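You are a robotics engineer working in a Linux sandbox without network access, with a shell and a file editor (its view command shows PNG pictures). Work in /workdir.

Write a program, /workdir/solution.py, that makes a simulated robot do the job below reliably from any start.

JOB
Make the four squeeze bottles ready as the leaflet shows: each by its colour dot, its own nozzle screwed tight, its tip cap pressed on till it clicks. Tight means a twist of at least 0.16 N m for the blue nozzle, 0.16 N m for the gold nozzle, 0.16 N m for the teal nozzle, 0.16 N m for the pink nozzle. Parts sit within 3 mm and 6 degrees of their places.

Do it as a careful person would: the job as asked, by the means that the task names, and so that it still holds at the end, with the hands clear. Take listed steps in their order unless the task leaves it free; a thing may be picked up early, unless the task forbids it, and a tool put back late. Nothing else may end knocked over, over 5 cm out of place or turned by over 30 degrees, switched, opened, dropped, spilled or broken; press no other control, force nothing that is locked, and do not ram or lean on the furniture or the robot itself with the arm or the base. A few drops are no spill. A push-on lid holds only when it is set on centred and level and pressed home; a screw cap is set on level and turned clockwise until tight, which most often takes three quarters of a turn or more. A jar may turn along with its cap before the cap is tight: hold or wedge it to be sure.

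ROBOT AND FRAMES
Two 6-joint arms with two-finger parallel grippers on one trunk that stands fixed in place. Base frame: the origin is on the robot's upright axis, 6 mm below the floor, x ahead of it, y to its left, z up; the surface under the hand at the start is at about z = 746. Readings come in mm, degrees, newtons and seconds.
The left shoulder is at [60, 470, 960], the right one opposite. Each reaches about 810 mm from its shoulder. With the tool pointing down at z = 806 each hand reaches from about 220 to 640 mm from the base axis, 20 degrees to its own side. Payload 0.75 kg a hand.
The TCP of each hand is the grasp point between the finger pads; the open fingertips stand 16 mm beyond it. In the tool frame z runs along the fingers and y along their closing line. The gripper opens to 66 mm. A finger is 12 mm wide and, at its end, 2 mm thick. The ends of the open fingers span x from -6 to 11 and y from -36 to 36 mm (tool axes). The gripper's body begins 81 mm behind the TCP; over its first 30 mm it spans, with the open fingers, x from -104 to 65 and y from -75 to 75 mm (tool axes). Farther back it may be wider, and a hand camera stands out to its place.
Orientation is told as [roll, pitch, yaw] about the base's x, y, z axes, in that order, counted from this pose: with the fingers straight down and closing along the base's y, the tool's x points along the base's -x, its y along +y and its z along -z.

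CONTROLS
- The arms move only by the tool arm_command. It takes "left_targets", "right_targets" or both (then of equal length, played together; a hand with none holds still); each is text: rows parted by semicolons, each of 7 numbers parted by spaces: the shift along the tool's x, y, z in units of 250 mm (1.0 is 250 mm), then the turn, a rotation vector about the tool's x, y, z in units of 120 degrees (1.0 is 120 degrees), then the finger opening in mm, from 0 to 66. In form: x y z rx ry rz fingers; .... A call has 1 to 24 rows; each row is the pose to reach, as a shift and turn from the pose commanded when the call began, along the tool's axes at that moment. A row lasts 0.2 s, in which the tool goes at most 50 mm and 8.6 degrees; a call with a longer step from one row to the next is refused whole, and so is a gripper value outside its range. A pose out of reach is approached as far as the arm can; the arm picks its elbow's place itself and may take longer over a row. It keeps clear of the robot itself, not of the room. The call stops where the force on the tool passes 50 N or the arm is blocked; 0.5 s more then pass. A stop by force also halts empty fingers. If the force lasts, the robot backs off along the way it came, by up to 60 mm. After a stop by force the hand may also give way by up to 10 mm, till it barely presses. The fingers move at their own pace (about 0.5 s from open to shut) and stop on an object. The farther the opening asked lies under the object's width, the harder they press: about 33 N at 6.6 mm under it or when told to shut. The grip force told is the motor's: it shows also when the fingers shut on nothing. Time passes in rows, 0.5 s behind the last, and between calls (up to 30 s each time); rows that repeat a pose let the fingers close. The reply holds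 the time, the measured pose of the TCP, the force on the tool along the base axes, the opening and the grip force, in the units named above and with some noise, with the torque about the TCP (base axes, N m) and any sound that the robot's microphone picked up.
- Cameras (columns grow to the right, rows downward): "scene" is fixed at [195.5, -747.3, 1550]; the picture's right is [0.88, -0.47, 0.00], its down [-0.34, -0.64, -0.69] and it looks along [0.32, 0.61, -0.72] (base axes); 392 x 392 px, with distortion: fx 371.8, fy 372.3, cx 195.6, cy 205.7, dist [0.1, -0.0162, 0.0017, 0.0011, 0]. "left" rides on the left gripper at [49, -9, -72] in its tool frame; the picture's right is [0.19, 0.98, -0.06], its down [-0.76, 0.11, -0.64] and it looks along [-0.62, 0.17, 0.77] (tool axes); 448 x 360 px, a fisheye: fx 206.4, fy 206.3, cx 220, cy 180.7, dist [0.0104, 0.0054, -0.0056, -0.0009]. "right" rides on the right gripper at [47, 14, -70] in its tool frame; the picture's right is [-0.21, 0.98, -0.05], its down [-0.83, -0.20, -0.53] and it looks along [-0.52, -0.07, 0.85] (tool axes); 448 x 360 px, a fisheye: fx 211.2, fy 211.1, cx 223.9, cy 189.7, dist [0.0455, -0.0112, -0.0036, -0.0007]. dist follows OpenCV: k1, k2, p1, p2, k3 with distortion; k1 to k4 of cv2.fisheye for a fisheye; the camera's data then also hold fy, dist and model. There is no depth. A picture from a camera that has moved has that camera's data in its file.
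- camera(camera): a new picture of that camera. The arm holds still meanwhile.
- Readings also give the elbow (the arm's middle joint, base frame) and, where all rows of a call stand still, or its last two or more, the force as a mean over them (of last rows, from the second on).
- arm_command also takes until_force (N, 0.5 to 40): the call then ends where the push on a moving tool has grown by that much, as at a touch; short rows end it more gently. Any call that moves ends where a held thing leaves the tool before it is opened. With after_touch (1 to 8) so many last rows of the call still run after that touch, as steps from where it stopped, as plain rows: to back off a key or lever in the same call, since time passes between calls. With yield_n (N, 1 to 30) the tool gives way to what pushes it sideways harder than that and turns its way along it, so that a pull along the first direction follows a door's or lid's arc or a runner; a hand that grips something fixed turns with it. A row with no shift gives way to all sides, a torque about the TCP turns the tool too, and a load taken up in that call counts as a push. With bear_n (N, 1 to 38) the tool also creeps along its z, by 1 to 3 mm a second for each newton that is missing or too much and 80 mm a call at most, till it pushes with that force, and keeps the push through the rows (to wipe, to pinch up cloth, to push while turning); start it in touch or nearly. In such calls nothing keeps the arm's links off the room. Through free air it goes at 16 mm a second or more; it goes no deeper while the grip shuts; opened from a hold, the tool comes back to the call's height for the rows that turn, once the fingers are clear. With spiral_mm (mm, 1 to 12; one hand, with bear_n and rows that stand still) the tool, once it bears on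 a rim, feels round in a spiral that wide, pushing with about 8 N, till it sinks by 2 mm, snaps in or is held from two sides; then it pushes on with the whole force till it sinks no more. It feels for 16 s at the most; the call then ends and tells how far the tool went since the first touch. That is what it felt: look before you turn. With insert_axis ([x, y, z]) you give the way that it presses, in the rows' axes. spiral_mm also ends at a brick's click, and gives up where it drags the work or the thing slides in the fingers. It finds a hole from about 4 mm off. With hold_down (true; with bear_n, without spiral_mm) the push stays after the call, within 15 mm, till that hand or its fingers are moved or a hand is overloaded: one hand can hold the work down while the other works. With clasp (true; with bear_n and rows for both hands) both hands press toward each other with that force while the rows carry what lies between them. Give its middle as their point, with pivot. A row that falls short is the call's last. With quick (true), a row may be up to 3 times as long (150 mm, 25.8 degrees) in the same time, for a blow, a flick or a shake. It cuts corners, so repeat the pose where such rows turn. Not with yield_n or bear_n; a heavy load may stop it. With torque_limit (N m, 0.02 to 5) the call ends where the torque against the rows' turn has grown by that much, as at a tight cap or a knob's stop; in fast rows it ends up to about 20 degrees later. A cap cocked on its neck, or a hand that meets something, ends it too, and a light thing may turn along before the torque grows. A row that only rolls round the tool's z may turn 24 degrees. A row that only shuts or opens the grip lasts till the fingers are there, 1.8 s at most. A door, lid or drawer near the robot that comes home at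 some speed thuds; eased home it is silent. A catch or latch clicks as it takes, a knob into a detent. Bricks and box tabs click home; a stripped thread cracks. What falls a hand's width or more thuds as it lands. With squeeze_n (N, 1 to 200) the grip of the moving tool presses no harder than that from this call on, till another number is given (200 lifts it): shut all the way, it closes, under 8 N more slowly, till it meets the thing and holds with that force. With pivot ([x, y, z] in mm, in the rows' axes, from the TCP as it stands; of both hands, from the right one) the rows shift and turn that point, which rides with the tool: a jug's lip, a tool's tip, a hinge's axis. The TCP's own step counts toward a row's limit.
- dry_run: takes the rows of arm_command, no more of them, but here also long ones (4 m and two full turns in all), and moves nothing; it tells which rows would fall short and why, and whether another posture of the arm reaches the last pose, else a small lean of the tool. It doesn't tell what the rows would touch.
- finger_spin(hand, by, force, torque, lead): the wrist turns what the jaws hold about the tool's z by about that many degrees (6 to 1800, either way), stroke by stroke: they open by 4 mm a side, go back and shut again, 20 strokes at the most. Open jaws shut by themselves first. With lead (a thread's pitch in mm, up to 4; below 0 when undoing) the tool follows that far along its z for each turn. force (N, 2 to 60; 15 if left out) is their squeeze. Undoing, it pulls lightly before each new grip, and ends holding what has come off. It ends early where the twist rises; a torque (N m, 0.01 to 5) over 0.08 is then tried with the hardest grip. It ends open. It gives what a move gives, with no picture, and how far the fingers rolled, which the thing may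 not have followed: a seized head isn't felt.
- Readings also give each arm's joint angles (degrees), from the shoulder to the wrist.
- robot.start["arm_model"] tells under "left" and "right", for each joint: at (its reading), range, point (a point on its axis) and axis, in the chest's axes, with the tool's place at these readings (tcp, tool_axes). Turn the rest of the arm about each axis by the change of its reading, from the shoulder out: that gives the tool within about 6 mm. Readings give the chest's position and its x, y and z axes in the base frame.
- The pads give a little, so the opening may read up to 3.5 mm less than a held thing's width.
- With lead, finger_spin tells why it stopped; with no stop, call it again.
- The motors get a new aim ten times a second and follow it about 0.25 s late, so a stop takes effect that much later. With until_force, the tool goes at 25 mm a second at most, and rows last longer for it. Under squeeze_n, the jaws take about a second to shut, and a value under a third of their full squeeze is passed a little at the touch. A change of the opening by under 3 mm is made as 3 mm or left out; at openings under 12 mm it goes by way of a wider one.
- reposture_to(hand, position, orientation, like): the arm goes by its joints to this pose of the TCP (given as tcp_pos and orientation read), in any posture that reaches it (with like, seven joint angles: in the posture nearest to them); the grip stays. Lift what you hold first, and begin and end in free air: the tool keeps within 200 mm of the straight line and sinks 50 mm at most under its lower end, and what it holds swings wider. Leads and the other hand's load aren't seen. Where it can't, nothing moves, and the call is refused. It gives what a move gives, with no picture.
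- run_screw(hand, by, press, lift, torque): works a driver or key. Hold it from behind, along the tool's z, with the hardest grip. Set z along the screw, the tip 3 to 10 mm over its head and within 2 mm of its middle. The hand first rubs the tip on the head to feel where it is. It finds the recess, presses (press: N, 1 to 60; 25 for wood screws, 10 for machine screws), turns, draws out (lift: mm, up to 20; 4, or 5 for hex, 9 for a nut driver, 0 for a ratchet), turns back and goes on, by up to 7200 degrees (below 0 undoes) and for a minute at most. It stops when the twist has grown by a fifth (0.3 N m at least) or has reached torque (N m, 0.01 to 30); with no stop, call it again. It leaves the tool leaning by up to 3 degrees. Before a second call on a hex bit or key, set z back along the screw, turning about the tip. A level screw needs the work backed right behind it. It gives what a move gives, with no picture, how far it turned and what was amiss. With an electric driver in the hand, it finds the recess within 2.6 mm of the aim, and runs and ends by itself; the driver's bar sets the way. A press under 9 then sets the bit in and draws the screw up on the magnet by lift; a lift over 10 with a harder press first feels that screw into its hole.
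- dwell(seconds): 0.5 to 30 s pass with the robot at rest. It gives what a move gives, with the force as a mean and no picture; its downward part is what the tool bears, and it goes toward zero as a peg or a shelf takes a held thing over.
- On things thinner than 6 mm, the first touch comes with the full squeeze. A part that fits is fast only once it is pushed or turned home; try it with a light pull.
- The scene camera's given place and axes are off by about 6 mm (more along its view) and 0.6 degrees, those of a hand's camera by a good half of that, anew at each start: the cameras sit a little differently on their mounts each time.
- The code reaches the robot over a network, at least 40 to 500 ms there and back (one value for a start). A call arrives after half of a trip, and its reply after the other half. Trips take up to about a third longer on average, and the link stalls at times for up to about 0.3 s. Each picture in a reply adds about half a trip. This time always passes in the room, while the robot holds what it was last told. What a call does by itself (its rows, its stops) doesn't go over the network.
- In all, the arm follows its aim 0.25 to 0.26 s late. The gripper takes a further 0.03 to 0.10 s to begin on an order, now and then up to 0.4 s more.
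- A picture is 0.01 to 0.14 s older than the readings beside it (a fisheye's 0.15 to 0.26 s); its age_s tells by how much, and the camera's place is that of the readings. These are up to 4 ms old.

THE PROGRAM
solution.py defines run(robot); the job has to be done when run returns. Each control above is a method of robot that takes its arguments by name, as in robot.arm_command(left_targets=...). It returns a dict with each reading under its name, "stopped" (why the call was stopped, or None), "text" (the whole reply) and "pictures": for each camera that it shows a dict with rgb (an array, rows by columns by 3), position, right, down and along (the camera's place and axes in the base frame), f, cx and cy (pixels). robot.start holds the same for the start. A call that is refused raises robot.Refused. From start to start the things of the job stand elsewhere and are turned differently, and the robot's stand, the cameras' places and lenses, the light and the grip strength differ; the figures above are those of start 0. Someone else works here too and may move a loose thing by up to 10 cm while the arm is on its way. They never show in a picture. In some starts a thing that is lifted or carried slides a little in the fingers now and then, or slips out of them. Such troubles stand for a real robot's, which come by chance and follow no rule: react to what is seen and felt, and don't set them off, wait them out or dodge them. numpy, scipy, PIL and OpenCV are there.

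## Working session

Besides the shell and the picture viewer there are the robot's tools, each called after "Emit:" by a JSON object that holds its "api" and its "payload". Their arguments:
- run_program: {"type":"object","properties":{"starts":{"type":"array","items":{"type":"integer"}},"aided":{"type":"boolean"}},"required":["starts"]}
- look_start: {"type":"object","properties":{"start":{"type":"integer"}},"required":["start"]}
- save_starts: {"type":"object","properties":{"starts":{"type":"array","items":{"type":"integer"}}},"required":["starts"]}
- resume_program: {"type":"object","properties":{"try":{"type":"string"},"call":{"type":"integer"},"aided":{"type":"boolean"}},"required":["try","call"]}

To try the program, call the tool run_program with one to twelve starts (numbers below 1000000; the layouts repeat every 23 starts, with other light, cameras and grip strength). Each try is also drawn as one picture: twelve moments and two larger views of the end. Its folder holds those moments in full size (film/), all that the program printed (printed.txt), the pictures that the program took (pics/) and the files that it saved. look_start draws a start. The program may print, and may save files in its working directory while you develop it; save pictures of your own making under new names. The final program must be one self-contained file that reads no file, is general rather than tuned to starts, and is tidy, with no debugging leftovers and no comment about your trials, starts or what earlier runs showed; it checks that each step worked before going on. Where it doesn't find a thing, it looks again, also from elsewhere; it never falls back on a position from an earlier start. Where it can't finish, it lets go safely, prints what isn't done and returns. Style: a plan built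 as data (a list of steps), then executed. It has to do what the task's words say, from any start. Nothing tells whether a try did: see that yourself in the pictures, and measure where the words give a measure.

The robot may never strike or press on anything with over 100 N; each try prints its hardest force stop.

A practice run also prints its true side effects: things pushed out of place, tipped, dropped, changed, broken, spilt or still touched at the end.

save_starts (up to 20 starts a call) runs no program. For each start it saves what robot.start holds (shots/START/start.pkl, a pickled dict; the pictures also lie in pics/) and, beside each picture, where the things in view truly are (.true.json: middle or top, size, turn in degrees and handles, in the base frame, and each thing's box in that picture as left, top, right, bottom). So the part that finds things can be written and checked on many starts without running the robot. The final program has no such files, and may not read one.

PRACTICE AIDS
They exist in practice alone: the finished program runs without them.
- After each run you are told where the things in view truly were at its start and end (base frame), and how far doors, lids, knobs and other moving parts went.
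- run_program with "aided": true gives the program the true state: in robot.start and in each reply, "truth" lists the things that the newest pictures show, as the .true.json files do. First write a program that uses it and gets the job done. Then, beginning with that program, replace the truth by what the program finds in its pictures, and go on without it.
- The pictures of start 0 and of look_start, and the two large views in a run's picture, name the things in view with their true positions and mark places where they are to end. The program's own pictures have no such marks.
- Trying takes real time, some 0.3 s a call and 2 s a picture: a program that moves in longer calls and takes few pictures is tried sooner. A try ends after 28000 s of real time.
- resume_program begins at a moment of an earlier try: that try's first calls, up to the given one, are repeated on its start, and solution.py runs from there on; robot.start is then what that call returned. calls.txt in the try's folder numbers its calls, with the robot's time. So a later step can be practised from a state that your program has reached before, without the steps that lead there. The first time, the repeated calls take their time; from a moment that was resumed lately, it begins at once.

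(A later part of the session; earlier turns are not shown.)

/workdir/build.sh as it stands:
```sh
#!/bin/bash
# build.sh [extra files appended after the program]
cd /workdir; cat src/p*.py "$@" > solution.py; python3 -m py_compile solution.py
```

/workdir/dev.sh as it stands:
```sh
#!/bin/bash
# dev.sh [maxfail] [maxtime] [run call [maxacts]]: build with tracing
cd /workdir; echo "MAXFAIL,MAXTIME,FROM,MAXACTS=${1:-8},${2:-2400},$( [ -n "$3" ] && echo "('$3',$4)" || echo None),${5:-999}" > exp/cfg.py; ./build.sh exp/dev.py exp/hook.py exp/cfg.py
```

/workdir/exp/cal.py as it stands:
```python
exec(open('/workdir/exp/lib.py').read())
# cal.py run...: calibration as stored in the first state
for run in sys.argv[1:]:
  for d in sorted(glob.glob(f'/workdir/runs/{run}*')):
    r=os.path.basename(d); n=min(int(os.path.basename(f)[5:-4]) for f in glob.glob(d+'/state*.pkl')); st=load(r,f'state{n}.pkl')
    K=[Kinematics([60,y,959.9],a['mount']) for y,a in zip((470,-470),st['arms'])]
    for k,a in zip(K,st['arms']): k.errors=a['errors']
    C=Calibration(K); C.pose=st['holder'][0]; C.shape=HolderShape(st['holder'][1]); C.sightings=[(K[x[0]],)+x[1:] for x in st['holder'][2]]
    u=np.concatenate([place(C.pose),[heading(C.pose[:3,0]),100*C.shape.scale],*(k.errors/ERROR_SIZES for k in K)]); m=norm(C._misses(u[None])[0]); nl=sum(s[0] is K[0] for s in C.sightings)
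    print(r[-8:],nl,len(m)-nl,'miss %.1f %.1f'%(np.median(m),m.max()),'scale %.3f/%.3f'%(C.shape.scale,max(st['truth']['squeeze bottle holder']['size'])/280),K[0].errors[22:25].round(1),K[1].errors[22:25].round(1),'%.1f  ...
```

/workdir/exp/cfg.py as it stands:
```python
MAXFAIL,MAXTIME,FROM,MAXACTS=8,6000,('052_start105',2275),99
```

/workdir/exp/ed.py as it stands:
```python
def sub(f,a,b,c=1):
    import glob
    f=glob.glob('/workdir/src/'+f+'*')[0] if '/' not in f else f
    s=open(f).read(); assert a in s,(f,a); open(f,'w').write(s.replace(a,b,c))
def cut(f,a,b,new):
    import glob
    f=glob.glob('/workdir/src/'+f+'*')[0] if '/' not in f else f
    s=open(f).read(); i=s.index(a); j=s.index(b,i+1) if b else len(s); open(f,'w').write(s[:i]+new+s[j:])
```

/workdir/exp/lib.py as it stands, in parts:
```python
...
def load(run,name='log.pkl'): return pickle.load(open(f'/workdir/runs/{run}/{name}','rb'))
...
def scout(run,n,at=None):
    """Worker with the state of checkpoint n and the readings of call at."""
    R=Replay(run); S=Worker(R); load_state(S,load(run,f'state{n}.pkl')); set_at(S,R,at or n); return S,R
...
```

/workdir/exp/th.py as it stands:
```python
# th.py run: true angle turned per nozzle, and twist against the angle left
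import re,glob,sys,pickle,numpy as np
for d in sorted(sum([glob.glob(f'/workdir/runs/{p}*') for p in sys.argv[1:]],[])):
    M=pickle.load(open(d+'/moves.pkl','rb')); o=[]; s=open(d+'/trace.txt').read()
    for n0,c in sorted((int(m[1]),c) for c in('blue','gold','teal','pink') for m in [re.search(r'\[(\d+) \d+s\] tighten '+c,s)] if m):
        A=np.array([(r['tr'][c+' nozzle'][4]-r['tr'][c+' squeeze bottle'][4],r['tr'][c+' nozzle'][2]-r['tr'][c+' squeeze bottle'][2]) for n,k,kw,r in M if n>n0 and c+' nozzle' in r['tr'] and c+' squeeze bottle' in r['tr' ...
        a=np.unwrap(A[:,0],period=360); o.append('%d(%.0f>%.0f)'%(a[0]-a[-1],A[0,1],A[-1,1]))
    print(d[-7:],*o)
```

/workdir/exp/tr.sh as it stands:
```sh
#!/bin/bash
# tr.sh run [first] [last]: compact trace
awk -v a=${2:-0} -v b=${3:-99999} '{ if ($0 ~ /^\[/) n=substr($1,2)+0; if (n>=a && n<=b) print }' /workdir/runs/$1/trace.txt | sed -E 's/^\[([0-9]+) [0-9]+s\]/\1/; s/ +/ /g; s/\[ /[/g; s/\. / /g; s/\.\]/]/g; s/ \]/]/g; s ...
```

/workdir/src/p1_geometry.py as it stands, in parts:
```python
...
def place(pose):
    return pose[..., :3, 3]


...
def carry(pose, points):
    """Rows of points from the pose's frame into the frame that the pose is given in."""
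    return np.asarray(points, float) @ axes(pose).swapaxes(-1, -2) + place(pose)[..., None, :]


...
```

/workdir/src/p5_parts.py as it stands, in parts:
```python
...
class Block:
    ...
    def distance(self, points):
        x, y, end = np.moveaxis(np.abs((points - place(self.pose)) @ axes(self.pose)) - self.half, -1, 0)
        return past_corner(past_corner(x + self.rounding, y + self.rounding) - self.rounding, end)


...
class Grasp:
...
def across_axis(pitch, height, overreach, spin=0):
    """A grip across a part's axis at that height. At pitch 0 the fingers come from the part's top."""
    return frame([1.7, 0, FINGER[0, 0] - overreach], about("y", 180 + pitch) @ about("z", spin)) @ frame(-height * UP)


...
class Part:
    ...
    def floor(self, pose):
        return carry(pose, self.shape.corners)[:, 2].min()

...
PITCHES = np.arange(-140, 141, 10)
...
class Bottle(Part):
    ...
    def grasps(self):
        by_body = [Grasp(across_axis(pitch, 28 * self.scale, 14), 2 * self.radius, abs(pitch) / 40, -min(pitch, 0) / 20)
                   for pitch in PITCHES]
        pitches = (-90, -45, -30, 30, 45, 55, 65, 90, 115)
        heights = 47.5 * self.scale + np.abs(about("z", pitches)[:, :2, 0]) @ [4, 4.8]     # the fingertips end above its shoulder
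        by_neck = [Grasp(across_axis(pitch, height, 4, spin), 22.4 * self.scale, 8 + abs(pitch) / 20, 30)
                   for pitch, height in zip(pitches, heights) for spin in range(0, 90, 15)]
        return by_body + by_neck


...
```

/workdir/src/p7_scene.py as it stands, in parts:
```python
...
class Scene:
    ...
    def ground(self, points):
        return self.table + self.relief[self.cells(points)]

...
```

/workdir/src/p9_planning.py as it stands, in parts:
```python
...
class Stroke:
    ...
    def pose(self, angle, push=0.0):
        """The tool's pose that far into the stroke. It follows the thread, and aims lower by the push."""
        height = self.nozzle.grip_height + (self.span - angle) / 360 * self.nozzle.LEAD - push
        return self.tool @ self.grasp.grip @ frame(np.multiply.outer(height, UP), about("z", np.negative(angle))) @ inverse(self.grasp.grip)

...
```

```bash
cd /workdir && ./dev.sh 14 9000 && cd exp; python3 - <<'E'
import pickle
for s,c in((106,'gold'),(112,'pink')):
    T={}
    for n,k,kw,r in pickle.load(open(f'/workdir/runs/052_start{s}/moves.pkl','rb')): T.update({a:(n,b[:3]) for a,b in r['tr'].items()})
    print(s,n,T[c+' tip cap'],T[c+' nozzle'])
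E
./tr.sh 052_start113 | grep -v " fit " | grep -B5 -A9 "no way to handle" | cut -c1-110
```

```text
106 2158 (2158, (544.0, -105.0, 870.0)) (2158, (544.0, -105.0, 850.0))
112 2217 (2217, (428.0, 78.0, 878.0)) (2217, (428.0, 78.0, 859.0))
992 mount pink bottle
1000 find_holder
1026 review -> 0 ('NONE', False, 0, False)
1026 find pink bottle 
1075 inspect -> [1 -1 -3] l90/90
Setback: there is no way to handle the pink bottle
1075 recover
1075 find_holder
1096 mount pink bottle
1115 find pink bottle 
1147 inspect -> [1 0 -3] l90/90
1147 pick_up L pink bottle pitch120/w38 [670 199 771] t30
1159 close_on -> w0.0 [0.1 -0.6 -0.2 -0.2 0.1 0.2]
1162 check_grip -> ('[2 -2 -1] l90/90', ([25.5, 0.1, -11.8]))
1162 put_down L [338 -24 764] t29
```

```bash
cd /workdir/exp && python3 - <<'E'
import pickle
last=None
for n,k,kw,r in pickle.load(open('/workdir/runs/052_start113/moves.pkl','rb')):
    t=r['tr'].get('pink squeeze bottle')
    if 960<n<1150 and t and t!=last: print(n,k,t,r['left_tcp_pos'],r['left_grip_width']); last=t
E
./tr.sh 052_start113 900 992| grep -v " fit " | cut -c1-110;  ./tr.sh 052_start113 | grep -E "pick_up|slipped" | head -12 | cut -c1-70; cat nw2.py
```

```text
961 dwell (658.0, 240.0, 797.0, 0, 110.0) [653.0, 226.4, 822.0] 52.5
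964 arm_command (657.0, 241.0, 797.0, 0, 110.0) [651.7, 226.6, 821.3] 37.4
965 reposture_to (658.0, 241.0, 827.0, 4, 111.0) [652.6, 226.4, 865.3] 39.0
966 dwell (704.0, 171.0, 769.0, 90, -24.0) [652.2, 226.4, 867.6] 8.1
1105 arm_command (662.0, 216.0, 769.0, 90, 38.0) [628.0, 210.4, 825.0] 15.1
915 lower -> 1.2 [-0.1 0.2 1.2 0.1 0.1 0]
922 press -> 
935 review -> 1 ('[1 1 -1] l0/0', False, 0, ([0., 0., 0]))
935 mount pink bottle
950 inspect -> [0 0 -1] l0/0
950 pick_up L pink bottle pitch60/w38 [652 238 819] t59
964 close_on -> w-0.8 [-0.3 -0.1 0.3 -0.2 0.2 0.2]
967 check_grip -> ('[-45 69 73] l0/90', ([25.1, 0 , 16]))
967 set_in_place L [434 -136 823] t59
Setback: stopped (left hand): the held thing left the tool; the commanded pose is now the measured one
968 recover
Setback: the pink bottle has slipped out of the fingers
970 recover
973 find_holder
992 mount pink bottle
243 pick_up L blue bottle pitch0/w38 [482 194 818] t0
Setback: the blue bottle has slipped out of the fingers
404 pick_up L blue bottle pitch0/w38 [490 205 819] t0
456 pick_up R blue bottle pitch30/w38 [325 0 812] t29
542 pick_up L gold bottle pitch40/w38 [642 121 821] t40
589 pick_up R gold bottle pitch20/w38 [326 2 812] t20
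672 pick_up L teal bottle pitch0/w38 [544 272 819] t0
Setback: the teal bottle has slipped out of the fingers
822 pick_up L teal bottle pitch10/w38 [554 279 818] t9
876 pick_up R teal bottle pitch10/w38 [327 -1 811] t9
950 pick_up L pink bottle pitch60/w38 [652 238 819] t59
Setback: the pink bottle has slipped out of the fingers
exec(open('/workdir/exp/lib.py').read())
run,n,name=sys.argv[1],int(sys.argv[2]),sys.argv[3]; S,R=scout(run,n); sc=S.scene; p=[p for p in sc.parts.values() if str(p)==name][0]; a=S.free_arms(place(p.pose))[0]
print(R.start['arm_model'][a.side]['range'])
for i,g in enumerate(p.grasps):
    T=p.alike(p.pose)@inverse(g.grip); T=T[lean(T)>92]
    if not len(T): continue
    q=a.kinematics.joints_for(T); ab=a.kinematics.joints_for(shifted(T,HOVER*way_out(T))); ok=joint_room(q)>-25
    if not ok.any(): continue
    T,q,ab=T[ok],q[ok],ab[ok]; room=sc.clearance(a,q,g.opening,[p]); k=np.argmax(np.minimum(room,joint_room(q))); c,r=a.balls(q[k:k+1],g.opening); gr=c[0,:,2]-r-sc.ground(c[0])
    print(PITCHES[i] if i<29 else i,'tilt %d'%(180-lean(T[k])),q[k].round(),'jr %d %d room %.1f ground %.1f ball %d'%(joint_room(q[k]),joint_room(ab[k]),room[k],gr.min(),gr.argmin()))
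```

```bash
cd /workdir/exp && python3 nw2.py 052_start113 1075 "pink bottle" | cut -c1-120 | head -24; python3 - <<'E'
exec(open('/workdir/exp/lib.py').read())
S,R=scout('052_start113',1075); sc=S.scene; p=sc.parts[Bottle,'pink']; print(p.pose[:3,2],place(p.pose),sc.leaflet.distance(carry(p.pose,p.shape.corners)).min(),sc.ground(carry(p.pose,p.shape.corners[::12]))-sc.table,p.floor(p.pose)-sc.table, p.pose[2,:3])
E
```

```text
[[-175.0, 175.0], [-104.0, 70.0], [0.0, 0.0], [2.0, 178.0], [-175.0, 175.0], [-105.0, 126.0], [-175.0, 175.0]]
-140 tilt 50 [ -21.   70.   41.  -42.   28. -118.] jr -2 3 room -6.3 ground -6.3 ball 212
-130 tilt 40 [ -22.   78.   19.  -19.   45. -141.] jr -10 -5 room 9.1 ground 1.1 ball 89
130 tilt 40 [-22.  82.  11. -18.  49.  36.] jr -18 -10 room 9.1 ground 1.1 ball 7
140 tilt 50 [-21.  71.  40. -41.  28.  61.] jr -2 3 room 10.2 ground 2.2 ball 7
[ 0.64 -0.76 -0.  ] [694.53 174.76 767.89] 37.05120044566912 [9. 9. 9. 9. 9. 9. 9. 9. 9. 9. 9. 9. 9. 9. 9. 9.] 5.4613163753033405 [-1.    0.05 -0.  ]
```

```bash
cd /workdir/exp && python3 - <<'E'
exec(open('ed.py').read())
sub('p5','''        return by_body + by_neck
''','''        by_foot = [Grasp(across_axis(pitch, -22 * self.scale, 14), 2 * self.radius, 30, np.inf) for pitch in PITCHES if abs(pitch) > 75]
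        return by_body + by_neck + by_foot
''')
E
cat it.py; python3 it.py 052_start113 1075 "pink bottle" | cut -c1-200 | tail -5; cd .. && ./dev.sh 14 9000
```

```text
exec(open('/workdir/exp/lib.py').read())
run,n,name=sys.argv[1],int(sys.argv[2]),sys.argv[3]; S,R=scout(run,n); sc=S.scene; p=[p for p in sc.parts.values() if str(p)==name][0]; t=time.time()
I=Itinerary(sc,p); a,g,T=I.how_to_take(); print(I.lenience,a.side,[x is g for x in p.grasps].index(True),g.width,a.kinematics.joints_for(T),lean(T),T[2,1]); a.grip=g.grip; a.load=p; ok,T=I.where_to(a,g.width); print(ok,place(T),lean(T),lean(T@g.grip),time.time()-t)
0 left 95 38.19719562373333 [-19.92  61.29  54.15 -30.34  30.5   53.86] 139.9087569295938 0.05170362481625936
False [302.8    0.   764.34] 140.00000000000003 90.0 0.9274294376373291
```

Emit:
{"api": "run_program", "payload": {"starts": [111,125,126,128,130,132,133,134,135,136,137,143], "aided": true}}

```text
start 111: the program ran to its end; ended at 4166 s after 3006 calls; force stops 0; side effects: none; picture: runs/055_start111/film.png
truly, at the start (base frame, mm): squeeze bottle holder middle [555.0, 59.0, 755.0], turned -168.0 degrees; blue squeeze bottle middle [540.0, 324.0, 792.0], turned -57.0 degrees; gold squeeze bottle middle [462.0, 452.0, 792.0], turned -171.0 degrees; teal squeeze bottle middle [409.0, 326.0, 792.0], turned -62.0 degrees; pink squeeze bottle middle [632.0, 285.0, 792.0], turned 157.0 degrees; blue nozzle middle [565.0, -203.0, 759.0], turned 158.0 degrees; gold nozzle middle [652.0, -143.0, 750.0], turned -73.0 degrees; teal nozzle middle [447.0, -245.0, 759.0], turned 7.0 degrees; pink nozzle middle [624.0, -356.0, 759.0], turned 102.0 degrees; blue tip cap middle [425.0, -349.0, 751.0], turned -50.0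 degrees; gold tip cap middle [370.0, -297.0, 751.0], turned -85.0 degrees; teal tip cap middle [367.0, -174.0, 751.0], turned -3.0 degrees; pink tip cap middle [412.0, -314.0, 755.0], turned 93.0 degrees; nozzle board middle [507.0, -275.0, 740.0], turned -82.0 degrees
truly, at the end (base frame, mm): squeeze bottle holder middle [554.0, 61.0, 755.0], turned -168.0 degrees; blue squeeze bottle middle [648.0, 73.0, 795.0], turned 10.0 degrees; gold squeeze bottle middle [587.0, 60.0, 795.0], turned 11.0 degrees; teal squeeze bottle middle [524.0, 47.0, 795.0], turned -81.0 degrees; pink squeeze bottle middle [462.0, 34.0, 795.0], turned 100.0 degrees; blue nozzle middle [648.0, 73.0, 849.0], turned -84.0 degrees; gold nozzle middle [587.0, 60.0, 849.0], turned 7.0 degrees; teal nozzle middle [524.0, 47.0, 849.0], turned 150.0 degrees; pink nozzle middle [462.0, 34.0, 849.0], turned 110.0 degrees; blue tip cap middle [648.0, 73.0, 868.0], turned 24.0 degrees; gold tip cap middle [587.0, 60.0, 868.0], turned -104.0 degrees; teal tip cap middle [524.0, 47.0, 868.0], turned -97.0 degrees; pink tip cap middle [462.0, 34.0, 868.0], turned 40.0 degrees; bottle board middle [563.0, 363.0, 740.0], turned -105.0 degrees; nozzle board middle [507.0, -275.0, 740.0], turned -82.0 degrees
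All four bottles are ready.
[3006 3722s] cpu 81

start 125: the program ran to its end; ended at 3617 s after 2130 calls; force stops 0; side effects: none; picture: runs/055_start125/film.png
truly, at the start (base frame, mm): squeeze bottle holder middle [510.0, 122.0, 752.0], turned 15.0 degrees; blue squeeze bottle middle [454.0, 318.0, 788.0], turned -72.0 degrees; gold squeeze bottle middle [657.0, 418.0, 788.0], turned 75.0 degrees; teal squeeze bottle middle [372.0, 452.0, 788.0], turned 135.0 degrees; pink squeeze bottle middle [577.0, 522.0, 788.0], turned 65.0 degrees; blue nozzle middle [666.0, -269.0, 752.0], turned 160.0 degrees; gold nozzle middle [635.0, -146.0, 755.0], turned 22.0 degrees; teal nozzle middle [674.0, -200.0, 755.0], turned -58.0 degrees; pink nozzle middle [599.0, -215.0, 752.0], turned 133.0 degrees; blue tip cap middle [479.0, -192.0, 747.0], turned -131.0 degrees; gold tip cap middle [488.0, -351.0, 748.0], turned 92.0 degrees; teal tip cap middle [415.0, -145.0, 747.0], turned 97.0 degrees; pink tip cap middle [506.0, -256.0, 748.0], turned -145.0 degrees; bottle board middle [523.0, 387.0, 737.0], turned -71.0 degrees
truly, at the end (base frame, mm): squeeze bottle holder middle [510.0, 121.0, 752.0], turned 15.0 degrees; blue squeeze bottle middle [418.0, 104.0, 791.0], turned -167.0 degrees; gold squeeze bottle middle [478.0, 120.0, 791.0], turned 104.0 degrees; teal squeeze bottle middle [539.0, 137.0, 791.0], turned 14.0 degrees; pink squeeze bottle middle [599.0, 153.0, 791.0], turned -76.0 degrees; blue nozzle middle [418.0, 104.0, 845.0], turned -40.0 degrees; gold nozzle middle [478.0, 120.0, 845.0], turned -113.0 degrees; teal nozzle middle [539.0, 137.0, 845.0], turned -139.0 degrees; pink nozzle middle [599.0, 153.0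, 845.0], turned -110.0 degrees; blue tip cap middle [418.0, 104.0, 864.0], turned -114.0 degrees; gold tip cap middle [478.0, 120.0, 864.0], turned -120.0 degrees; teal tip cap middle [539.0, 137.0, 864.0], turned -132.0 degrees; pink tip cap middle [599.0, 153.0, 864.0], turned 58.0 degrees; bottle board middle [523.0, 387.0, 737.0], turned -71.0 degrees
Setback: the pink tip cap has moved
All four bottles are ready.
[2130 2963s] cpu 86

start 126: the program ran to its end; ended at 3165 s after 2426 calls; force stops 0; side effects: none; picture: runs/055_start126/film.png
truly, at the start (base frame, mm): squeeze bottle holder middle [494.0, 27.0, 767.0], turned -177.0 degrees; blue squeeze bottle middle [553.0, 433.0, 804.0], turned -33.0 degrees; gold squeeze bottle middle [525.0, 236.0, 804.0], turned -84.0 degrees; teal squeeze bottle middle [376.0, 244.0, 804.0], turned -150.0 degrees; pink squeeze bottle middle [387.0, 340.0, 804.0], turned -86.0 degrees; blue nozzle middle [733.0, -344.0, 759.0], turned -92.0 degrees; gold nozzle middle [589.0, -150.0, 771.0], turned -60.0 degrees; teal nozzle middle [638.0, -280.0, 771.0], turned 11.0 degrees; pink nozzle middle [526.0, -261.0, 771.0], turned 114.0 degrees; blue tip cap middle [463.0, -226.0, 763.0], turned 41.0 degrees; gold tip cap middle [440.0, -387.0, 754.0], turned 103.0 degrees; teal tip cap middle [421.0, -208.0, 763.0], turned -178.0 degrees; pink tip cap middle [467.0, -309.0, 763.0], turned 144.0 degrees; nozzle board middle [557.0, -242.0, 753.0], turned -67.0 degrees; bottle board middle [474.0, 344.0, 753.0], turned -92.0 degrees
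truly, at the end (base frame, mm): squeeze bottle holder middle [494.0, 27.0, 767.0], turned -177.0 degrees; blue squeeze bottle middle [590.0, 24.0, 807.0], turned -87.0 degrees; gold squeeze bottle middle [526.0, 21.0, 807.0], turned 1.0 degrees; teal squeeze bottle middle [463.0, 17.0, 807.0], turned -179.0 degrees; pink squeeze bottle middle [399.0, 14.0, 807.0], turned 1.0 degrees; blue nozzle middle [590.0, 24.0, 862.0], turned 20.0 degrees; gold nozzle middle [526.0, 21.0, 862.0], turned -147.0 degrees; teal nozzle middle [463.0, 17.0, 862.0], turned 43.0 degrees; pink nozzle middle [399.0, 14.0, 862.0], turned -53.0 degrees; blue tip cap middle [590.0, 24.0, 880.0], turned -105.0 degrees; gold tip cap middle [526.0, 21.0, 880.0], turned -121.0 degrees; teal tip cap middle [463.0, 17.0, 880.0], turned -113.0 degrees; pink tip cap middle [399.0, 14.0, 880.0], turned -159.0 degrees; bottle board middle [474.0, 344.0, 753.0], turned -92.0 degrees; nozzle board middle [557.0, -242.0, 753.0], turned -67.0 degrees
All four bottles are ready.
[2426 2832s] cpu 75

start 128: the program ran to its end; ended at 4446 s after 2942 calls; force stops 0; side effects: none; picture: runs/055_start128/film.png
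truly, at the start (base frame, mm): squeeze bottle holder middle [521.0, -8.0, 756.0], turned -26.0 degrees; blue squeeze bottle middle [597.0, 197.0, 792.0], turned 145.0 degrees; gold squeeze bottle middle [390.0, 392.0, 792.0], turned -122.0 degrees; teal squeeze bottle middle [414.0, 173.0, 792.0], turned -24.0 degrees; pink squeeze bottle middle [523.0, 294.0, 792.0], turned -49.0 degrees; blue nozzle middle [668.0, -382.0, 760.0], turned -75.0 degrees; gold nozzle middle [531.0, -311.0, 760.0], turned 60.0 degrees; teal nozzle middle [624.0, -443.0, 760.0], turned 42.0 degrees; pink nozzle middle [669.0, -239.0, 760.0], turned 151.0 degrees; blue tip cap middle [480.0, -368.0, 752.0], turned -176.0 degrees; gold tip cap middle [423.0, -388.0, 752.0], turned 140.0 degrees; teal tip cap middle [360.0, -247.0, 744.0], turned 16.0 degrees; pink tip cap middle [433.0, -448.0, 752.0], turned 153.0 degrees; nozzle board middle [563.0, -332.0, 742.0], turned -91.0 degrees; bottle board middle [487.0, 286.0, 742.0], turned -95.0 degrees
truly, at the end (base frame, mm): squeeze bottle holder middle [520.0, -9.0, 756.0], turned -27.0 degrees; blue squeeze bottle middle [440.0, 40.0, 795.0], turned 153.0 degrees; gold squeeze bottle middle [497.0, 12.0, 795.0], turned 153.0 degrees; teal squeeze bottle middle [551.0, -16.0, 795.0], turned 62.0 degrees; pink squeeze bottle middle [607.0, -44.0, 795.0], turned 63.0 degrees; blue nozzle middle [440.0, 40.0, 848.0], turned 137.0 degrees; gold nozzle middle [497.0, 12.0, 848.0], turned 120.0 degrees; teal nozzle middle [551.0, -16.0, 848.0], turned 109.0 degrees; pink nozzle middle [607.0, -44.0, 848.0], turned 114.0 degrees; blue tip cap middle [440.0, 40.0, 866.0], turned -70.0 degrees; gold tip cap middle [497.0, 12.0, 866.0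], turned -86.0 degrees; teal tip cap middle [551.0, -16.0, 866.0], turned -166.0 degrees; pink tip cap middle [607.0, -44.0, 866.0], turned -151.0 degrees; bottle board middle [487.0, 286.0, 742.0], turned -95.0 degrees; nozzle board middle [563.0, -332.0, 742.0], turned -91.0 degrees
Setback: stopped (left hand): the held thing left the tool; the commanded pose is now the measured one
Setback: the pink bottle has slipped out of the fingers
All four bottles are ready.
[2942 3926s] cpu 73

start 130: the program ran to its end; ended at 2809 s after 2236 calls; force stops 0; side effects: none; picture: runs/055_start130/film.png
truly, at the start (base frame, mm): squeeze bottle holder middle [535.0, -112.0, 768.0], turned 164.0 degrees; blue squeeze bottle middle [511.0, 181.0, 806.0], turned -143.0 degrees; gold squeeze bottle middle [670.0, 253.0, 806.0], turned 5.0 degrees; teal squeeze bottle middle [559.0, 297.0, 806.0], turned -45.0 degrees; pink squeeze bottle middle [521.0, 100.0, 806.0], turned 2.0 degrees; blue nozzle middle [595.0, -486.0, 773.0], turned 166.0 degrees; gold nozzle middle [589.0, -347.0, 773.0], turned 73.0 degrees; teal nozzle middle [576.0, -543.0, 773.0], turned 33.0 degrees; pink nozzle middle [499.0, -384.0, 773.0], turned 28.0 degrees; blue tip cap middle [360.0, -364.0, 755.0], turned -29.0 degrees; gold tip cap middle [212.0, -382.0, 755.0], turned 90.0 degrees; teal tip cap middle [410.0, -357.0, 765.0], turned 43.0 degrees; pink tip cap middle [275.0, -328.0, 755.0], turned -83.0 degrees; nozzle board middle [500.0, -456.0, 753.0], turned -102.0 degrees; bottle board middle [592.0, 174.0, 753.0], turned -137.0 degrees
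truly, at the end (base frame, mm): squeeze bottle holder middle [534.0, -113.0, 768.0], turned 163.0 degrees; blue squeeze bottle middle [625.0, -149.0, 809.0], turned 161.0 degrees; gold squeeze bottle middle [563.0, -130.0, 809.0], turned -109.0 degrees; teal squeeze bottle middle [500.0, -111.0, 809.0], turned -19.0 degrees; pink squeeze bottle middle [438.0, -91.0, 809.0], turned -20.0 degrees; blue nozzle middle [625.0, -149.0, 865.0], turned -51.0 degrees; gold nozzle middle [563.0, -130.0, 865.0], turned -51.0 degrees; teal nozzle middle [500.0, -111.0, 865.0], turned -43.0 degrees; pink nozzle middle [438.0, -91.0, 865.0], turned -104.0 degrees; blue tip cap middle [625.0, -149.0, 884.0], turned -109.0 degrees; gold tip cap middle [563.0, -130.0, 884.0], turned 175.0 degrees; teal tip cap middle [500.0, -111.0, 884.0], turned -169.0 degrees; pink tip cap middle [438.0, -91.0, 884.0], turned -166.0 degrees; nozzle board middle [500.0, -455.0, 753.0], turned -102.0 degrees
Setback: stopped (left hand): the held thing left the tool; the commanded pose is now the measured one
Setback: the teal bottle has slipped out of the fingers
All four bottles are ready.
[2236 2448s] cpu 75

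start 132: the program ran to its end; ended at 2771 s after 2106 calls; force stops 0; side effects: none; picture: runs/055_start132/film.png
truly, at the start (base frame, mm): squeeze bottle holder middle [506.0, -75.0, 758.0], turned 11.0 degrees; blue squeeze bottle middle [636.0, 86.0, 795.0], turned 57.0 degrees; gold squeeze bottle middle [645.0, 216.0, 795.0], turned -29.0 degrees; teal squeeze bottle middle [436.0, 209.0, 786.0], turned -93.0 degrees; pink squeeze bottle middle [536.0, 325.0, 795.0], turned 87.0 degrees; blue nozzle middle [599.0, -496.0, 762.0], turned 113.0 degrees; gold nozzle middle [580.0, -276.0, 762.0], turned -140.0 degrees; teal nozzle middle [483.0, -329.0, 762.0], turned -174.0 degrees; pink nozzle middle [608.0, -392.0, 762.0], turned -176.0 degrees; blue tip cap middle [416.0, -317.0, 754.0], turned 52.0 degrees; gold tip cap middle [430.0, -445.0, 754.0], turned 54.0 degrees; teal tip cap middle [419.0, -264.0, 754.0], turned 33.0 degrees; pink tip cap middle [307.0, -301.0, 745.0], turned -72.0 degrees; bottle board middle [602.0, 192.0, 743.0], turned -109.0 degrees; nozzle board middle [523.0, -361.0, 743.0], turned -104.0 degrees
truly, at the end (base frame, mm): squeeze bottle holder middle [505.0, -76.0, 758.0], turned 11.0 degrees; blue squeeze bottle middle [409.0, -87.0, 798.0], turned 9.0 degrees; gold squeeze bottle middle [472.0, -74.0, 798.0], turned -81.0 degrees; teal squeeze bottle middle [536.0, -62.0, 798.0], turned -81.0 degrees; pink squeeze bottle middle [599.0, -50.0, 798.0], turned -81.0 degrees; blue nozzle middle [409.0, -87.0, 854.0], turned 132.0 degrees; gold nozzle middle [472.0, -74.0, 854.0], turned 130.0 degrees; teal nozzle middle [536.0, -62.0, 854.0], turned -170.0 degrees; pink nozzle middle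 [599.0, -50.0, 854.0], turned -172.0 degrees; blue tip cap middle [409.0, -87.0, 873.0], turned 168.0 degrees; gold tip cap middle [472.0, -74.0, 873.0], turned 168.0 degrees; teal tip cap middle [536.0, -62.0, 873.0], turned -114.0 degrees; pink tip cap middle [599.0, -50.0, 873.0], turned -171.0 degrees; nozzle board middle [523.0, -361.0, 743.0], turned -104.0 degrees
All four bottles are ready.
[2106 2458s] cpu 65

start 133: the program ran to its end; ended at 2452 s after 2012 calls; force stops 0; side effects: none; picture: runs/055_start133/film.png
truly, at the start (base frame, mm): squeeze bottle holder middle [473.0, -105.0, 762.0], turned 164.0 degrees; blue squeeze bottle middle [670.0, 306.0, 799.0], turned 82.0 degrees; gold squeeze bottle middle [428.0, 211.0, 799.0], turned 106.0 degrees; teal squeeze bottle middle [634.0, 143.0, 799.0], turned 121.0 degrees; pink squeeze bottle middle [468.0, 285.0, 799.0], turned 164.0 degrees; blue nozzle middle [562.0, -443.0, 766.0], turned 82.0 degrees; gold nozzle middle [485.0, -489.0, 766.0], turned -17.0 degrees; teal nozzle middle [490.0, -295.0, 766.0], turned -12.0 degrees; pink nozzle middle [485.0, -361.0, 766.0], turned -46.0 degrees; blue tip cap middle [343.0, -371.0, 758.0], turned 32.0 degrees; gold tip cap middle [207.0, -385.0, 749.0], turned 0.0 degrees; teal tip cap middle [376.0, -278.0, 758.0], turned 61.0 degrees; pink tip cap middle [351.0, -316.0, 758.0], turned -112.0 degrees; nozzle board middle [469.0, -381.0, 747.0], turned -101.0 degrees; bottle board middle [567.0, 234.0, 747.0], turned -109.0 degrees
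truly, at the end (base frame, mm): squeeze bottle holder middle [473.0, -106.0, 762.0], turned 164.0 degrees; blue squeeze bottle middle [564.0, -141.0, 802.0], turned 72.0 degrees; gold squeeze bottle middle [502.0, -122.0, 802.0], turned 163.0 degrees; teal squeeze bottle middle [439.0, -104.0, 802.0], turned 162.0 degrees; pink squeeze bottle middle [377.0, -86.0, 802.0], turned 72.0 degrees; blue nozzle middle [564.0, -141.0, 859.0], turned -13.0 degrees; gold nozzle middle [502.0, -122.0, 859.0], turned 11.0 degrees; teal nozzle middle [439.0, -104.0, 859.0], turned 106.0 degrees; pink nozzle middle [377.0, -86.0, 859.0], turned -68.0 degrees; blue tip cap middle [564.0, -141.0, 878.0], turned -122.0 degrees; gold tip cap middle [502.0, -122.0, 878.0], turned -178.0 degrees; teal tip cap middle [439.0, -104.0, 878.0], turned 178.0 degrees; pink tip cap middle [377.0, -86.0, 878.0], turned -165.0 degrees; nozzle board middle [469.0, -381.0, 747.0], turned -101.0 degrees; bottle board middle [567.0, 234.0, 747.0], turned -109.0 degrees
All four bottles are ready.
[2012 2211s] cpu 66

start 134: the program ran to its end; ended at 3392 s after 2549 calls; force stops 0; side effects: none; picture: runs/055_start134/film.png
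truly, at the start (base frame, mm): squeeze bottle holder middle [555.0, 59.0, 755.0], turned -168.0 degrees; blue squeeze bottle middle [540.0, 324.0, 792.0], turned -57.0 degrees; gold squeeze bottle middle [462.0, 452.0, 792.0], turned -171.0 degrees; teal squeeze bottle middle [409.0, 326.0, 792.0], turned -62.0 degrees; pink squeeze bottle middle [632.0, 285.0, 792.0], turned 157.0 degrees; blue nozzle middle [565.0, -203.0, 759.0], turned 158.0 degrees; gold nozzle middle [652.0, -143.0, 750.0], turned -73.0 degrees; teal nozzle middle [447.0, -245.0, 759.0], turned 7.0 degrees; pink nozzle middle [624.0, -356.0, 759.0], turned 102.0 degrees; blue tip cap middle [425.0, -349.0, 751.0], turned -50.0 degrees; gold tip cap middle [370.0, -297.0, 751.0], turned -85.0 degrees; teal tip cap middle [367.0, -174.0, 751.0], turned -3.0 degrees; pink tip cap middle [412.0, -314.0, 755.0], turned 93.0 degrees; nozzle board middle [507.0, -275.0, 740.0], turned -82.0 degrees
truly, at the end (base frame, mm): squeeze bottle holder middle [554.0, 61.0, 755.0], turned -168.0 degrees; blue squeeze bottle middle [649.0, 72.0, 795.0], turned 11.0 degrees; gold squeeze bottle middle [587.0, 60.0, 795.0], turned 101.0 degrees; teal squeeze bottle middle [524.0, 47.0, 795.0], turned -81.0 degrees; pink squeeze bottle middle [462.0, 34.0, 795.0], turned 100.0 degrees; blue nozzle middle [649.0, 72.0, 849.0], turned 179.0 degrees; gold nozzle middle [587.0, 60.0, 849.0], turned -12.0 degrees; teal nozzle middle [524.0, 47.0, 849.0], turned 161.0 degrees; pink nozzle middle [462.0, 34.0, 849.0], turned 112.0 degrees; blue tip cap middle [649.0, 72.0, 868.0], turned -22.0 degrees; gold tip cap middle [587.0, 60.0, 868.0], turned -109.0 degrees; teal tip cap middle [524.0, 47.0, 868.0],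 turned -86.0 degrees; pink tip cap middle [462.0, 34.0, 868.0], turned 38.0 degrees; bottle board middle [563.0, 363.0, 740.0], turned -105.0 degrees; nozzle board middle [507.0, -275.0, 740.0], turned -82.0 degrees
All four bottles are ready.
[2549 2903s] cpu 75

start 135: the program ran to its end; ended at 3470 s after 2349 calls; force stops 0; side effects: none; picture: runs/055_start135/film.png
truly, at the start (base frame, mm): squeeze bottle holder middle [525.0, 68.0, 764.0], turned 169.0 degrees; blue squeeze bottle middle [464.0, 352.0, 801.0], turned -113.0 degrees; gold squeeze bottle middle [405.0, 231.0, 801.0], turned -69.0 degrees; teal squeeze bottle middle [570.0, 286.0, 801.0], turned 110.0 degrees; pink squeeze bottle middle [547.0, 399.0, 801.0], turned -14.0 degrees; blue nozzle middle [673.0, -390.0, 768.0], turned -102.0 degrees; gold nozzle middle [602.0, -158.0, 768.0], turned -55.0 degrees; teal nozzle middle [684.0, -216.0, 765.0], turned 29.0 degrees; pink nozzle middle [508.0, -242.0, 768.0], turned 145.0 degrees; blue tip cap middle [431.0, -243.0, 760.0], turned 172.0 degrees; gold tip cap middle [454.0, -371.0, 760.0], turned 143.0 degrees; teal tip cap middle [321.0, -205.0, 750.0], turned -99.0 degrees; pink tip cap middle [403.0, -358.0, 760.0], turned 122.0 degrees; bottle board middle [532.0, 328.0, 749.0], turned -97.0 degrees; nozzle board middle [522.0, -287.0, 749.0], turned -78.0 degrees
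truly, at the end (base frame, mm): squeeze bottle holder middle [525.0, 69.0, 764.0], turned 170.0 degrees; blue squeeze bottle middle [618.0, 44.0, 803.0], turned -102.0 degrees; gold squeeze bottle middle [555.0, 56.0, 803.0], turned -102.0 degrees; teal squeeze bottle middle [491.0, 67.0, 803.0], turned 78.0 degrees; pink squeeze bottle middle [428.0, 79.0, 803.0], turned -12.0 degrees; blue nozzle middle [618.0, 44.0, 859.0], turned 145.0 degrees; gold nozzle middle [555.0, 56.0, 859.0], turned 156.0 degrees; teal nozzle middle [491.0, 67.0, 859.0], turned -8.0 degrees; pink nozzle middle [428.0, 79.0, 859.0], turned 116.0 degrees; blue tip cap middle [618.0, 44.0, 878.0], turned -118.0 degrees; gold tip cap middle [555.0, 56.0, 878.0], turned -127.0 degrees; teal tip cap middle [491.0, 67.0, 878.0], turned -150.0 degrees; pink tip cap middle [428.0, 79.0, 878.0], turned -73.0 degrees; bottle board middle [532.0, 328.0, 749.0], turned -97.0 degrees; nozzle board middle [522.0, -287.0, 749.0], turned -78.0 degrees
Setback: stopped (left hand): the held thing left the tool; the commanded pose is now the measured one
Setback: stopped (left hand): the held thing left the tool; the commanded pose is now the measured one
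Setback: the gold bottle has slipped out of the fingers
All four bottles are ready.
[2349 2959s] cpu 69

start 136: the program ran to its end; ended at 2858 s after 2241 calls; force stops 0; side effects: none; picture: runs/055_start136/film.png
truly, at the start (base frame, mm): squeeze bottle holder middle [536.0, -135.0, 760.0], turned 176.0 degrees; blue squeeze bottle middle [489.0, 197.0, 797.0], turned -80.0 degrees; gold squeeze bottle middle [647.0, 122.0, 797.0], turned -127.0 degrees; teal squeeze bottle middle [549.0, 275.0, 797.0], turned 156.0 degrees; pink squeeze bottle middle [658.0, 240.0, 797.0], turned 110.0 degrees; blue nozzle middle [679.0, -473.0, 752.0], turned -125.0 degrees; gold nozzle middle [620.0, -297.0, 761.0], turned 102.0 degrees; teal nozzle middle [610.0, -393.0, 761.0], turned 96.0 degrees; pink nozzle middle [536.0, -418.0, 761.0], turned 19.0 degrees; blue tip cap middle [382.0, -336.0, 756.0], turned -144.0 degrees; gold tip cap middle [346.0, -444.0, 747.0], turned -180.0 degrees; teal tip cap middle [372.0, -250.0, 756.0], turned 113.0 degrees; pink tip cap middle [395.0, -376.0, 760.0], turned 82.0 degrees; nozzle board middle [504.0, -351.0, 745.0], turned -88.0 degrees; bottle board middle [630.0, 203.0, 745.0], turned -110.0 degrees
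truly, at the end (base frame, mm): squeeze bottle holder middle [536.0, -135.0, 760.0], turned 176.0 degrees; blue squeeze bottle middle [630.0, -150.0, 800.0], turned -6.0 degrees; gold squeeze bottle middle [567.0, -145.0, 800.0], turned 173.0 degrees; teal squeeze bottle middle [503.0, -140.0, 800.0], turned -97.0 degrees; pink squeeze bottle middle [440.0, -136.0, 800.0], turned 173.0 degrees; blue nozzle middle [630.0, -150.0, 855.0], turned -157.0 degrees; gold nozzle middle [567.0, -145.0, 855.0], turned -120.0 degrees; teal nozzle middle [503.0, -140.0, 855.0], turned -114.0 degrees; pink nozzle middle [440.0, -136.0, 855.0], turned -150.0 degrees; blue tip cap middle [630.0, -150.0, 874.0], turned -103.0 degrees; gold tip cap middle [567.0, -145.0, 874.0], turned -154.0 degrees; teal tip cap middle [503.0, -140.0, 874.0], turned -89.0 degrees; pink tip cap middle [440.0, -136.0, 874.0], turned -27.0 degrees; nozzle board middle [504.0, -351.0, 745.0], turned -88.0 degrees
All four bottles are ready.
[2241 2457s] cpu 84

start 137: the program ran to its end; ended at 2809 s after 1975 calls; force stops 0; side effects: none; picture: runs/055_start137/film.png
truly, at the start (base frame, mm): squeeze bottle holder middle [498.0, 121.0, 768.0], turned 111.0 degrees; blue squeeze bottle middle [350.0, 532.0, 805.0], turned 57.0 degrees; gold squeeze bottle middle [275.0, 506.0, 805.0], turned 70.0 degrees; teal squeeze bottle middle [327.0, 341.0, 805.0], turned 131.0 degrees; pink squeeze bottle middle [386.0, 486.0, 805.0], turned -29.0 degrees; blue nozzle middle [521.0, -190.0, 772.0], turned 87.0 degrees; gold nozzle middle [668.0, -166.0, 772.0], turned -3.0 degrees; teal nozzle middle [698.0, -105.0, 763.0], turned 173.0 degrees; pink nozzle middle [578.0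, -98.0, 772.0], turned -40.0 degrees; blue tip cap middle [423.0, -98.0, 764.0], turned 177.0 degrees; gold tip cap middle [460.0, -312.0, 764.0], turned -137.0 degrees; teal tip cap middle [440.0, -185.0, 764.0], turned 16.0 degrees; pink tip cap middle [431.0, -208.0, 764.0], turned 148.0 degrees; nozzle board middle [555.0, -162.0, 753.0], turned -78.0 degrees; bottle board middle [415.0, 460.0, 753.0], turned -64.0 degrees
truly, at the end (base frame, mm): squeeze bottle holder middle [498.0, 121.0, 768.0], turned 110.0 degrees; blue squeeze bottle middle [524.0, 29.0, 807.0], turned -162.0 degrees; gold squeeze bottle middle [502.0, 88.0, 807.0], turned 108.0 degrees; teal squeeze bottle middle [480.0, 148.0, 807.0], turned 109.0 degrees; pink squeeze bottle middle [458.0, 207.0, 807.0], turned 18.0 degrees; blue nozzle middle [524.0, 29.0, 862.0], turned -33.0 degrees; gold nozzle middle [502.0, 88.0, 862.0], turned -59.0 degrees; teal nozzle middle [480.0, 148.0, 862.0], turned 143.0 degrees; pink nozzle middle [458.0, 207.0, 862.0], turned -70.0 degrees; blue tip cap middle [524.0, 29.0, 881.0], turned -103.0 degrees; gold tip cap middle [502.0, 88.0, 881.0], turned -160.0 degrees; teal tip cap middle [480.0, 148.0, 881.0], turned -151.0 degrees; pink tip cap middle [458.0, 207.0, 881.0], turned -132.0 degrees; bottle board middle [415.0, 460.0, 753.0], turned -64.0 degrees
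All four bottles are ready.
[1975 2387s] cpu 85

start 143: the program ran to its end; ended at 2419 s after 1902 calls; force stops 0; side effects: none; picture: runs/055_start143/film.png
truly, at the start (base frame, mm): squeeze bottle holder middle [467.0, -100.0, 769.0], turned -93.0 degrees; blue squeeze bottle middle [509.0, 341.0, 807.0], turned -178.0 degrees; gold squeeze bottle middle [608.0, 135.0, 807.0], turned 152.0 degrees; teal squeeze bottle middle [407.0, 131.0, 797.0], turned -53.0 degrees; pink squeeze bottle middle [549.0, 200.0, 807.0], turned 22.0 degrees; blue nozzle middle [462.0, -557.0, 773.0], turned 78.0 degrees; gold nozzle middle [437.0, -435.0, 773.0], turned 49.0 degrees; teal nozzle middle [508.0, -457.0, 773.0], turned -179.0 degrees; pink nozzle middle [543.0, -369.0, 773.0], turned 131.0 degrees; blue tip cap middle [257.0, -300.0, 755.0], turned 39.0 degrees; gold tip cap middle [297.0, -454.0, 765.0], turned 66.0 degrees; teal tip cap middle [334.0, -327.0, 765.0], turned -98.0 degrees; pink tip cap middle [341.0, -457.0, 765.0], turned 34.0 degrees; nozzle board middle [428.0, -430.0, 754.0], turned -103.0 degrees; bottle board middle [576.0, 216.0, 754.0], turned -118.0 degrees; bottle rack leaflet middle [754.0, -173.0, 882.0], turned -104.0 degrees
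truly, at the end (base frame, mm): squeeze bottle holder middle [465.0, -100.0, 769.0], turned -94.0 degrees; blue squeeze bottle middle [480.0, -2.0, 809.0], turned -5.0 degrees; gold squeeze bottle middle [475.0, -68.0, 809.0], turned 84.0 degrees; teal squeeze bottle middle [471.0, -133.0, 809.0], turned -6.0 degrees; pink squeeze bottle middle [467.0, -197.0, 809.0], turned -4.0 degrees; blue nozzle middle [480.0, -2.0, 866.0], turned -175.0 degrees; gold nozzle middle [475.0, -68.0, 866.0], turned 173.0 degrees; teal nozzle middle [471.0, -133.0, 866.0], turned 174.0 degrees; pink nozzle middle [467.0, -197.0, 866.0], turned 177.0 degrees; blue tip cap middle [480.0, -2.0, 885.0], turned -170.0 degrees; gold tip cap middle [475.0, -68.0, 885.0], turned -178.0 degrees; teal tip cap middle [471.0, -133.0, 885.0], turned -178.0 degrees; pink tip cap middle [467.0, -197.0, 885.0], turned -101.0 degrees; nozzle board middle [428.0, -430.0, 754.0], turned -103.0 degrees; bottle board middle [576.0, 216.0, 754.0], turned -118.0 degrees
Setback: stopped (left hand): the held thing left the tool; the commanded pose is now the measured one
Setback: the gold bottle has slipped out of the fingers
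All four bottles are ready.
[1902 2099s] cpu 66
```

```bash
cd /workdir && ./build.sh && cp solution.py exp/solution_056.py && cd exp; python3 th.py 055; python3 cal.py 055 | cut -c1-48
```

```text
tart111 806(61>54) 806(61>54) 806(61>54) 807(61>54)
tart125 623(59>54) 623(59>54) 624(59>54) 625(59>54)
tart126 601(59>55) 601(59>55) 601(59>55) 601(59>55)
tart128 845(60>53) 846(60>53) 846(60>53) 846(60>53)
tart130 648(61>56) 648(61>56) 649(61>56) 648(61>56)
tart132 778(62>56) 777(62>56) 777(62>56) 778(62>56)
tart133 619(62>57) 619(62>57) 619(62>57) 619(62>57)
tart134 806(61>54) 807(61>54) 806(61>54) 807(61>54)
tart135 799(63>56) 798(63>56) 800(63>56) 799(63>56)
tart136 741(61>55) 741(61>55) 742(61>55) 741(61>55)
tart137 630(60>55) 630(60>55) 631(60>55) 630(60>55)
tart143 723(63>57) 725(63>57) 724(63>57) 723(63>57)
start111 11 10 miss 1.3 2.7 scale 0.960/0.961 [ 
start125 11 10 miss 1.3 2.1 scale 0.949/0.950 [ 
start126 9 9 miss 1.2 2.7 scale 0.963/0.961 [-3.
start128 10 12 miss 1.2 2.4 scale 0.936/0.936 [ 
start130 13 11 miss 1.2 2.3 scale 0.986/0.986 [ 
start132 11 11 miss 1.5 2.3 scale 0.973/0.975 [0
start133 10 10 miss 1.1 1.9 scale 0.983/0.986 [ 
start134 10 12 miss 1.4 2.2 scale 0.962/0.961 [-
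start135 10 11 miss 1.4 2.3 scale 0.975/0.975 [-
start136 14 12 miss 1.2 2.7 scale 0.965/0.968 [-
start137 7 11 miss 1.3 2.2 scale 0.954/0.957 [ 1
start143 10 10 miss 1.2 1.9 scale 0.989/0.989 [-
```

```bash
cd /workdir && cat src/p*.py | cmp - solution.py && cmp solution.py exp/solution_056.py && echo "clean build in place"; grep -nE "truth|pickle|open\(|debug|/workdir" solution.py; ls runs | grep -E "start(2[0-9][0-9])$"
```

```text
clean build in place
```

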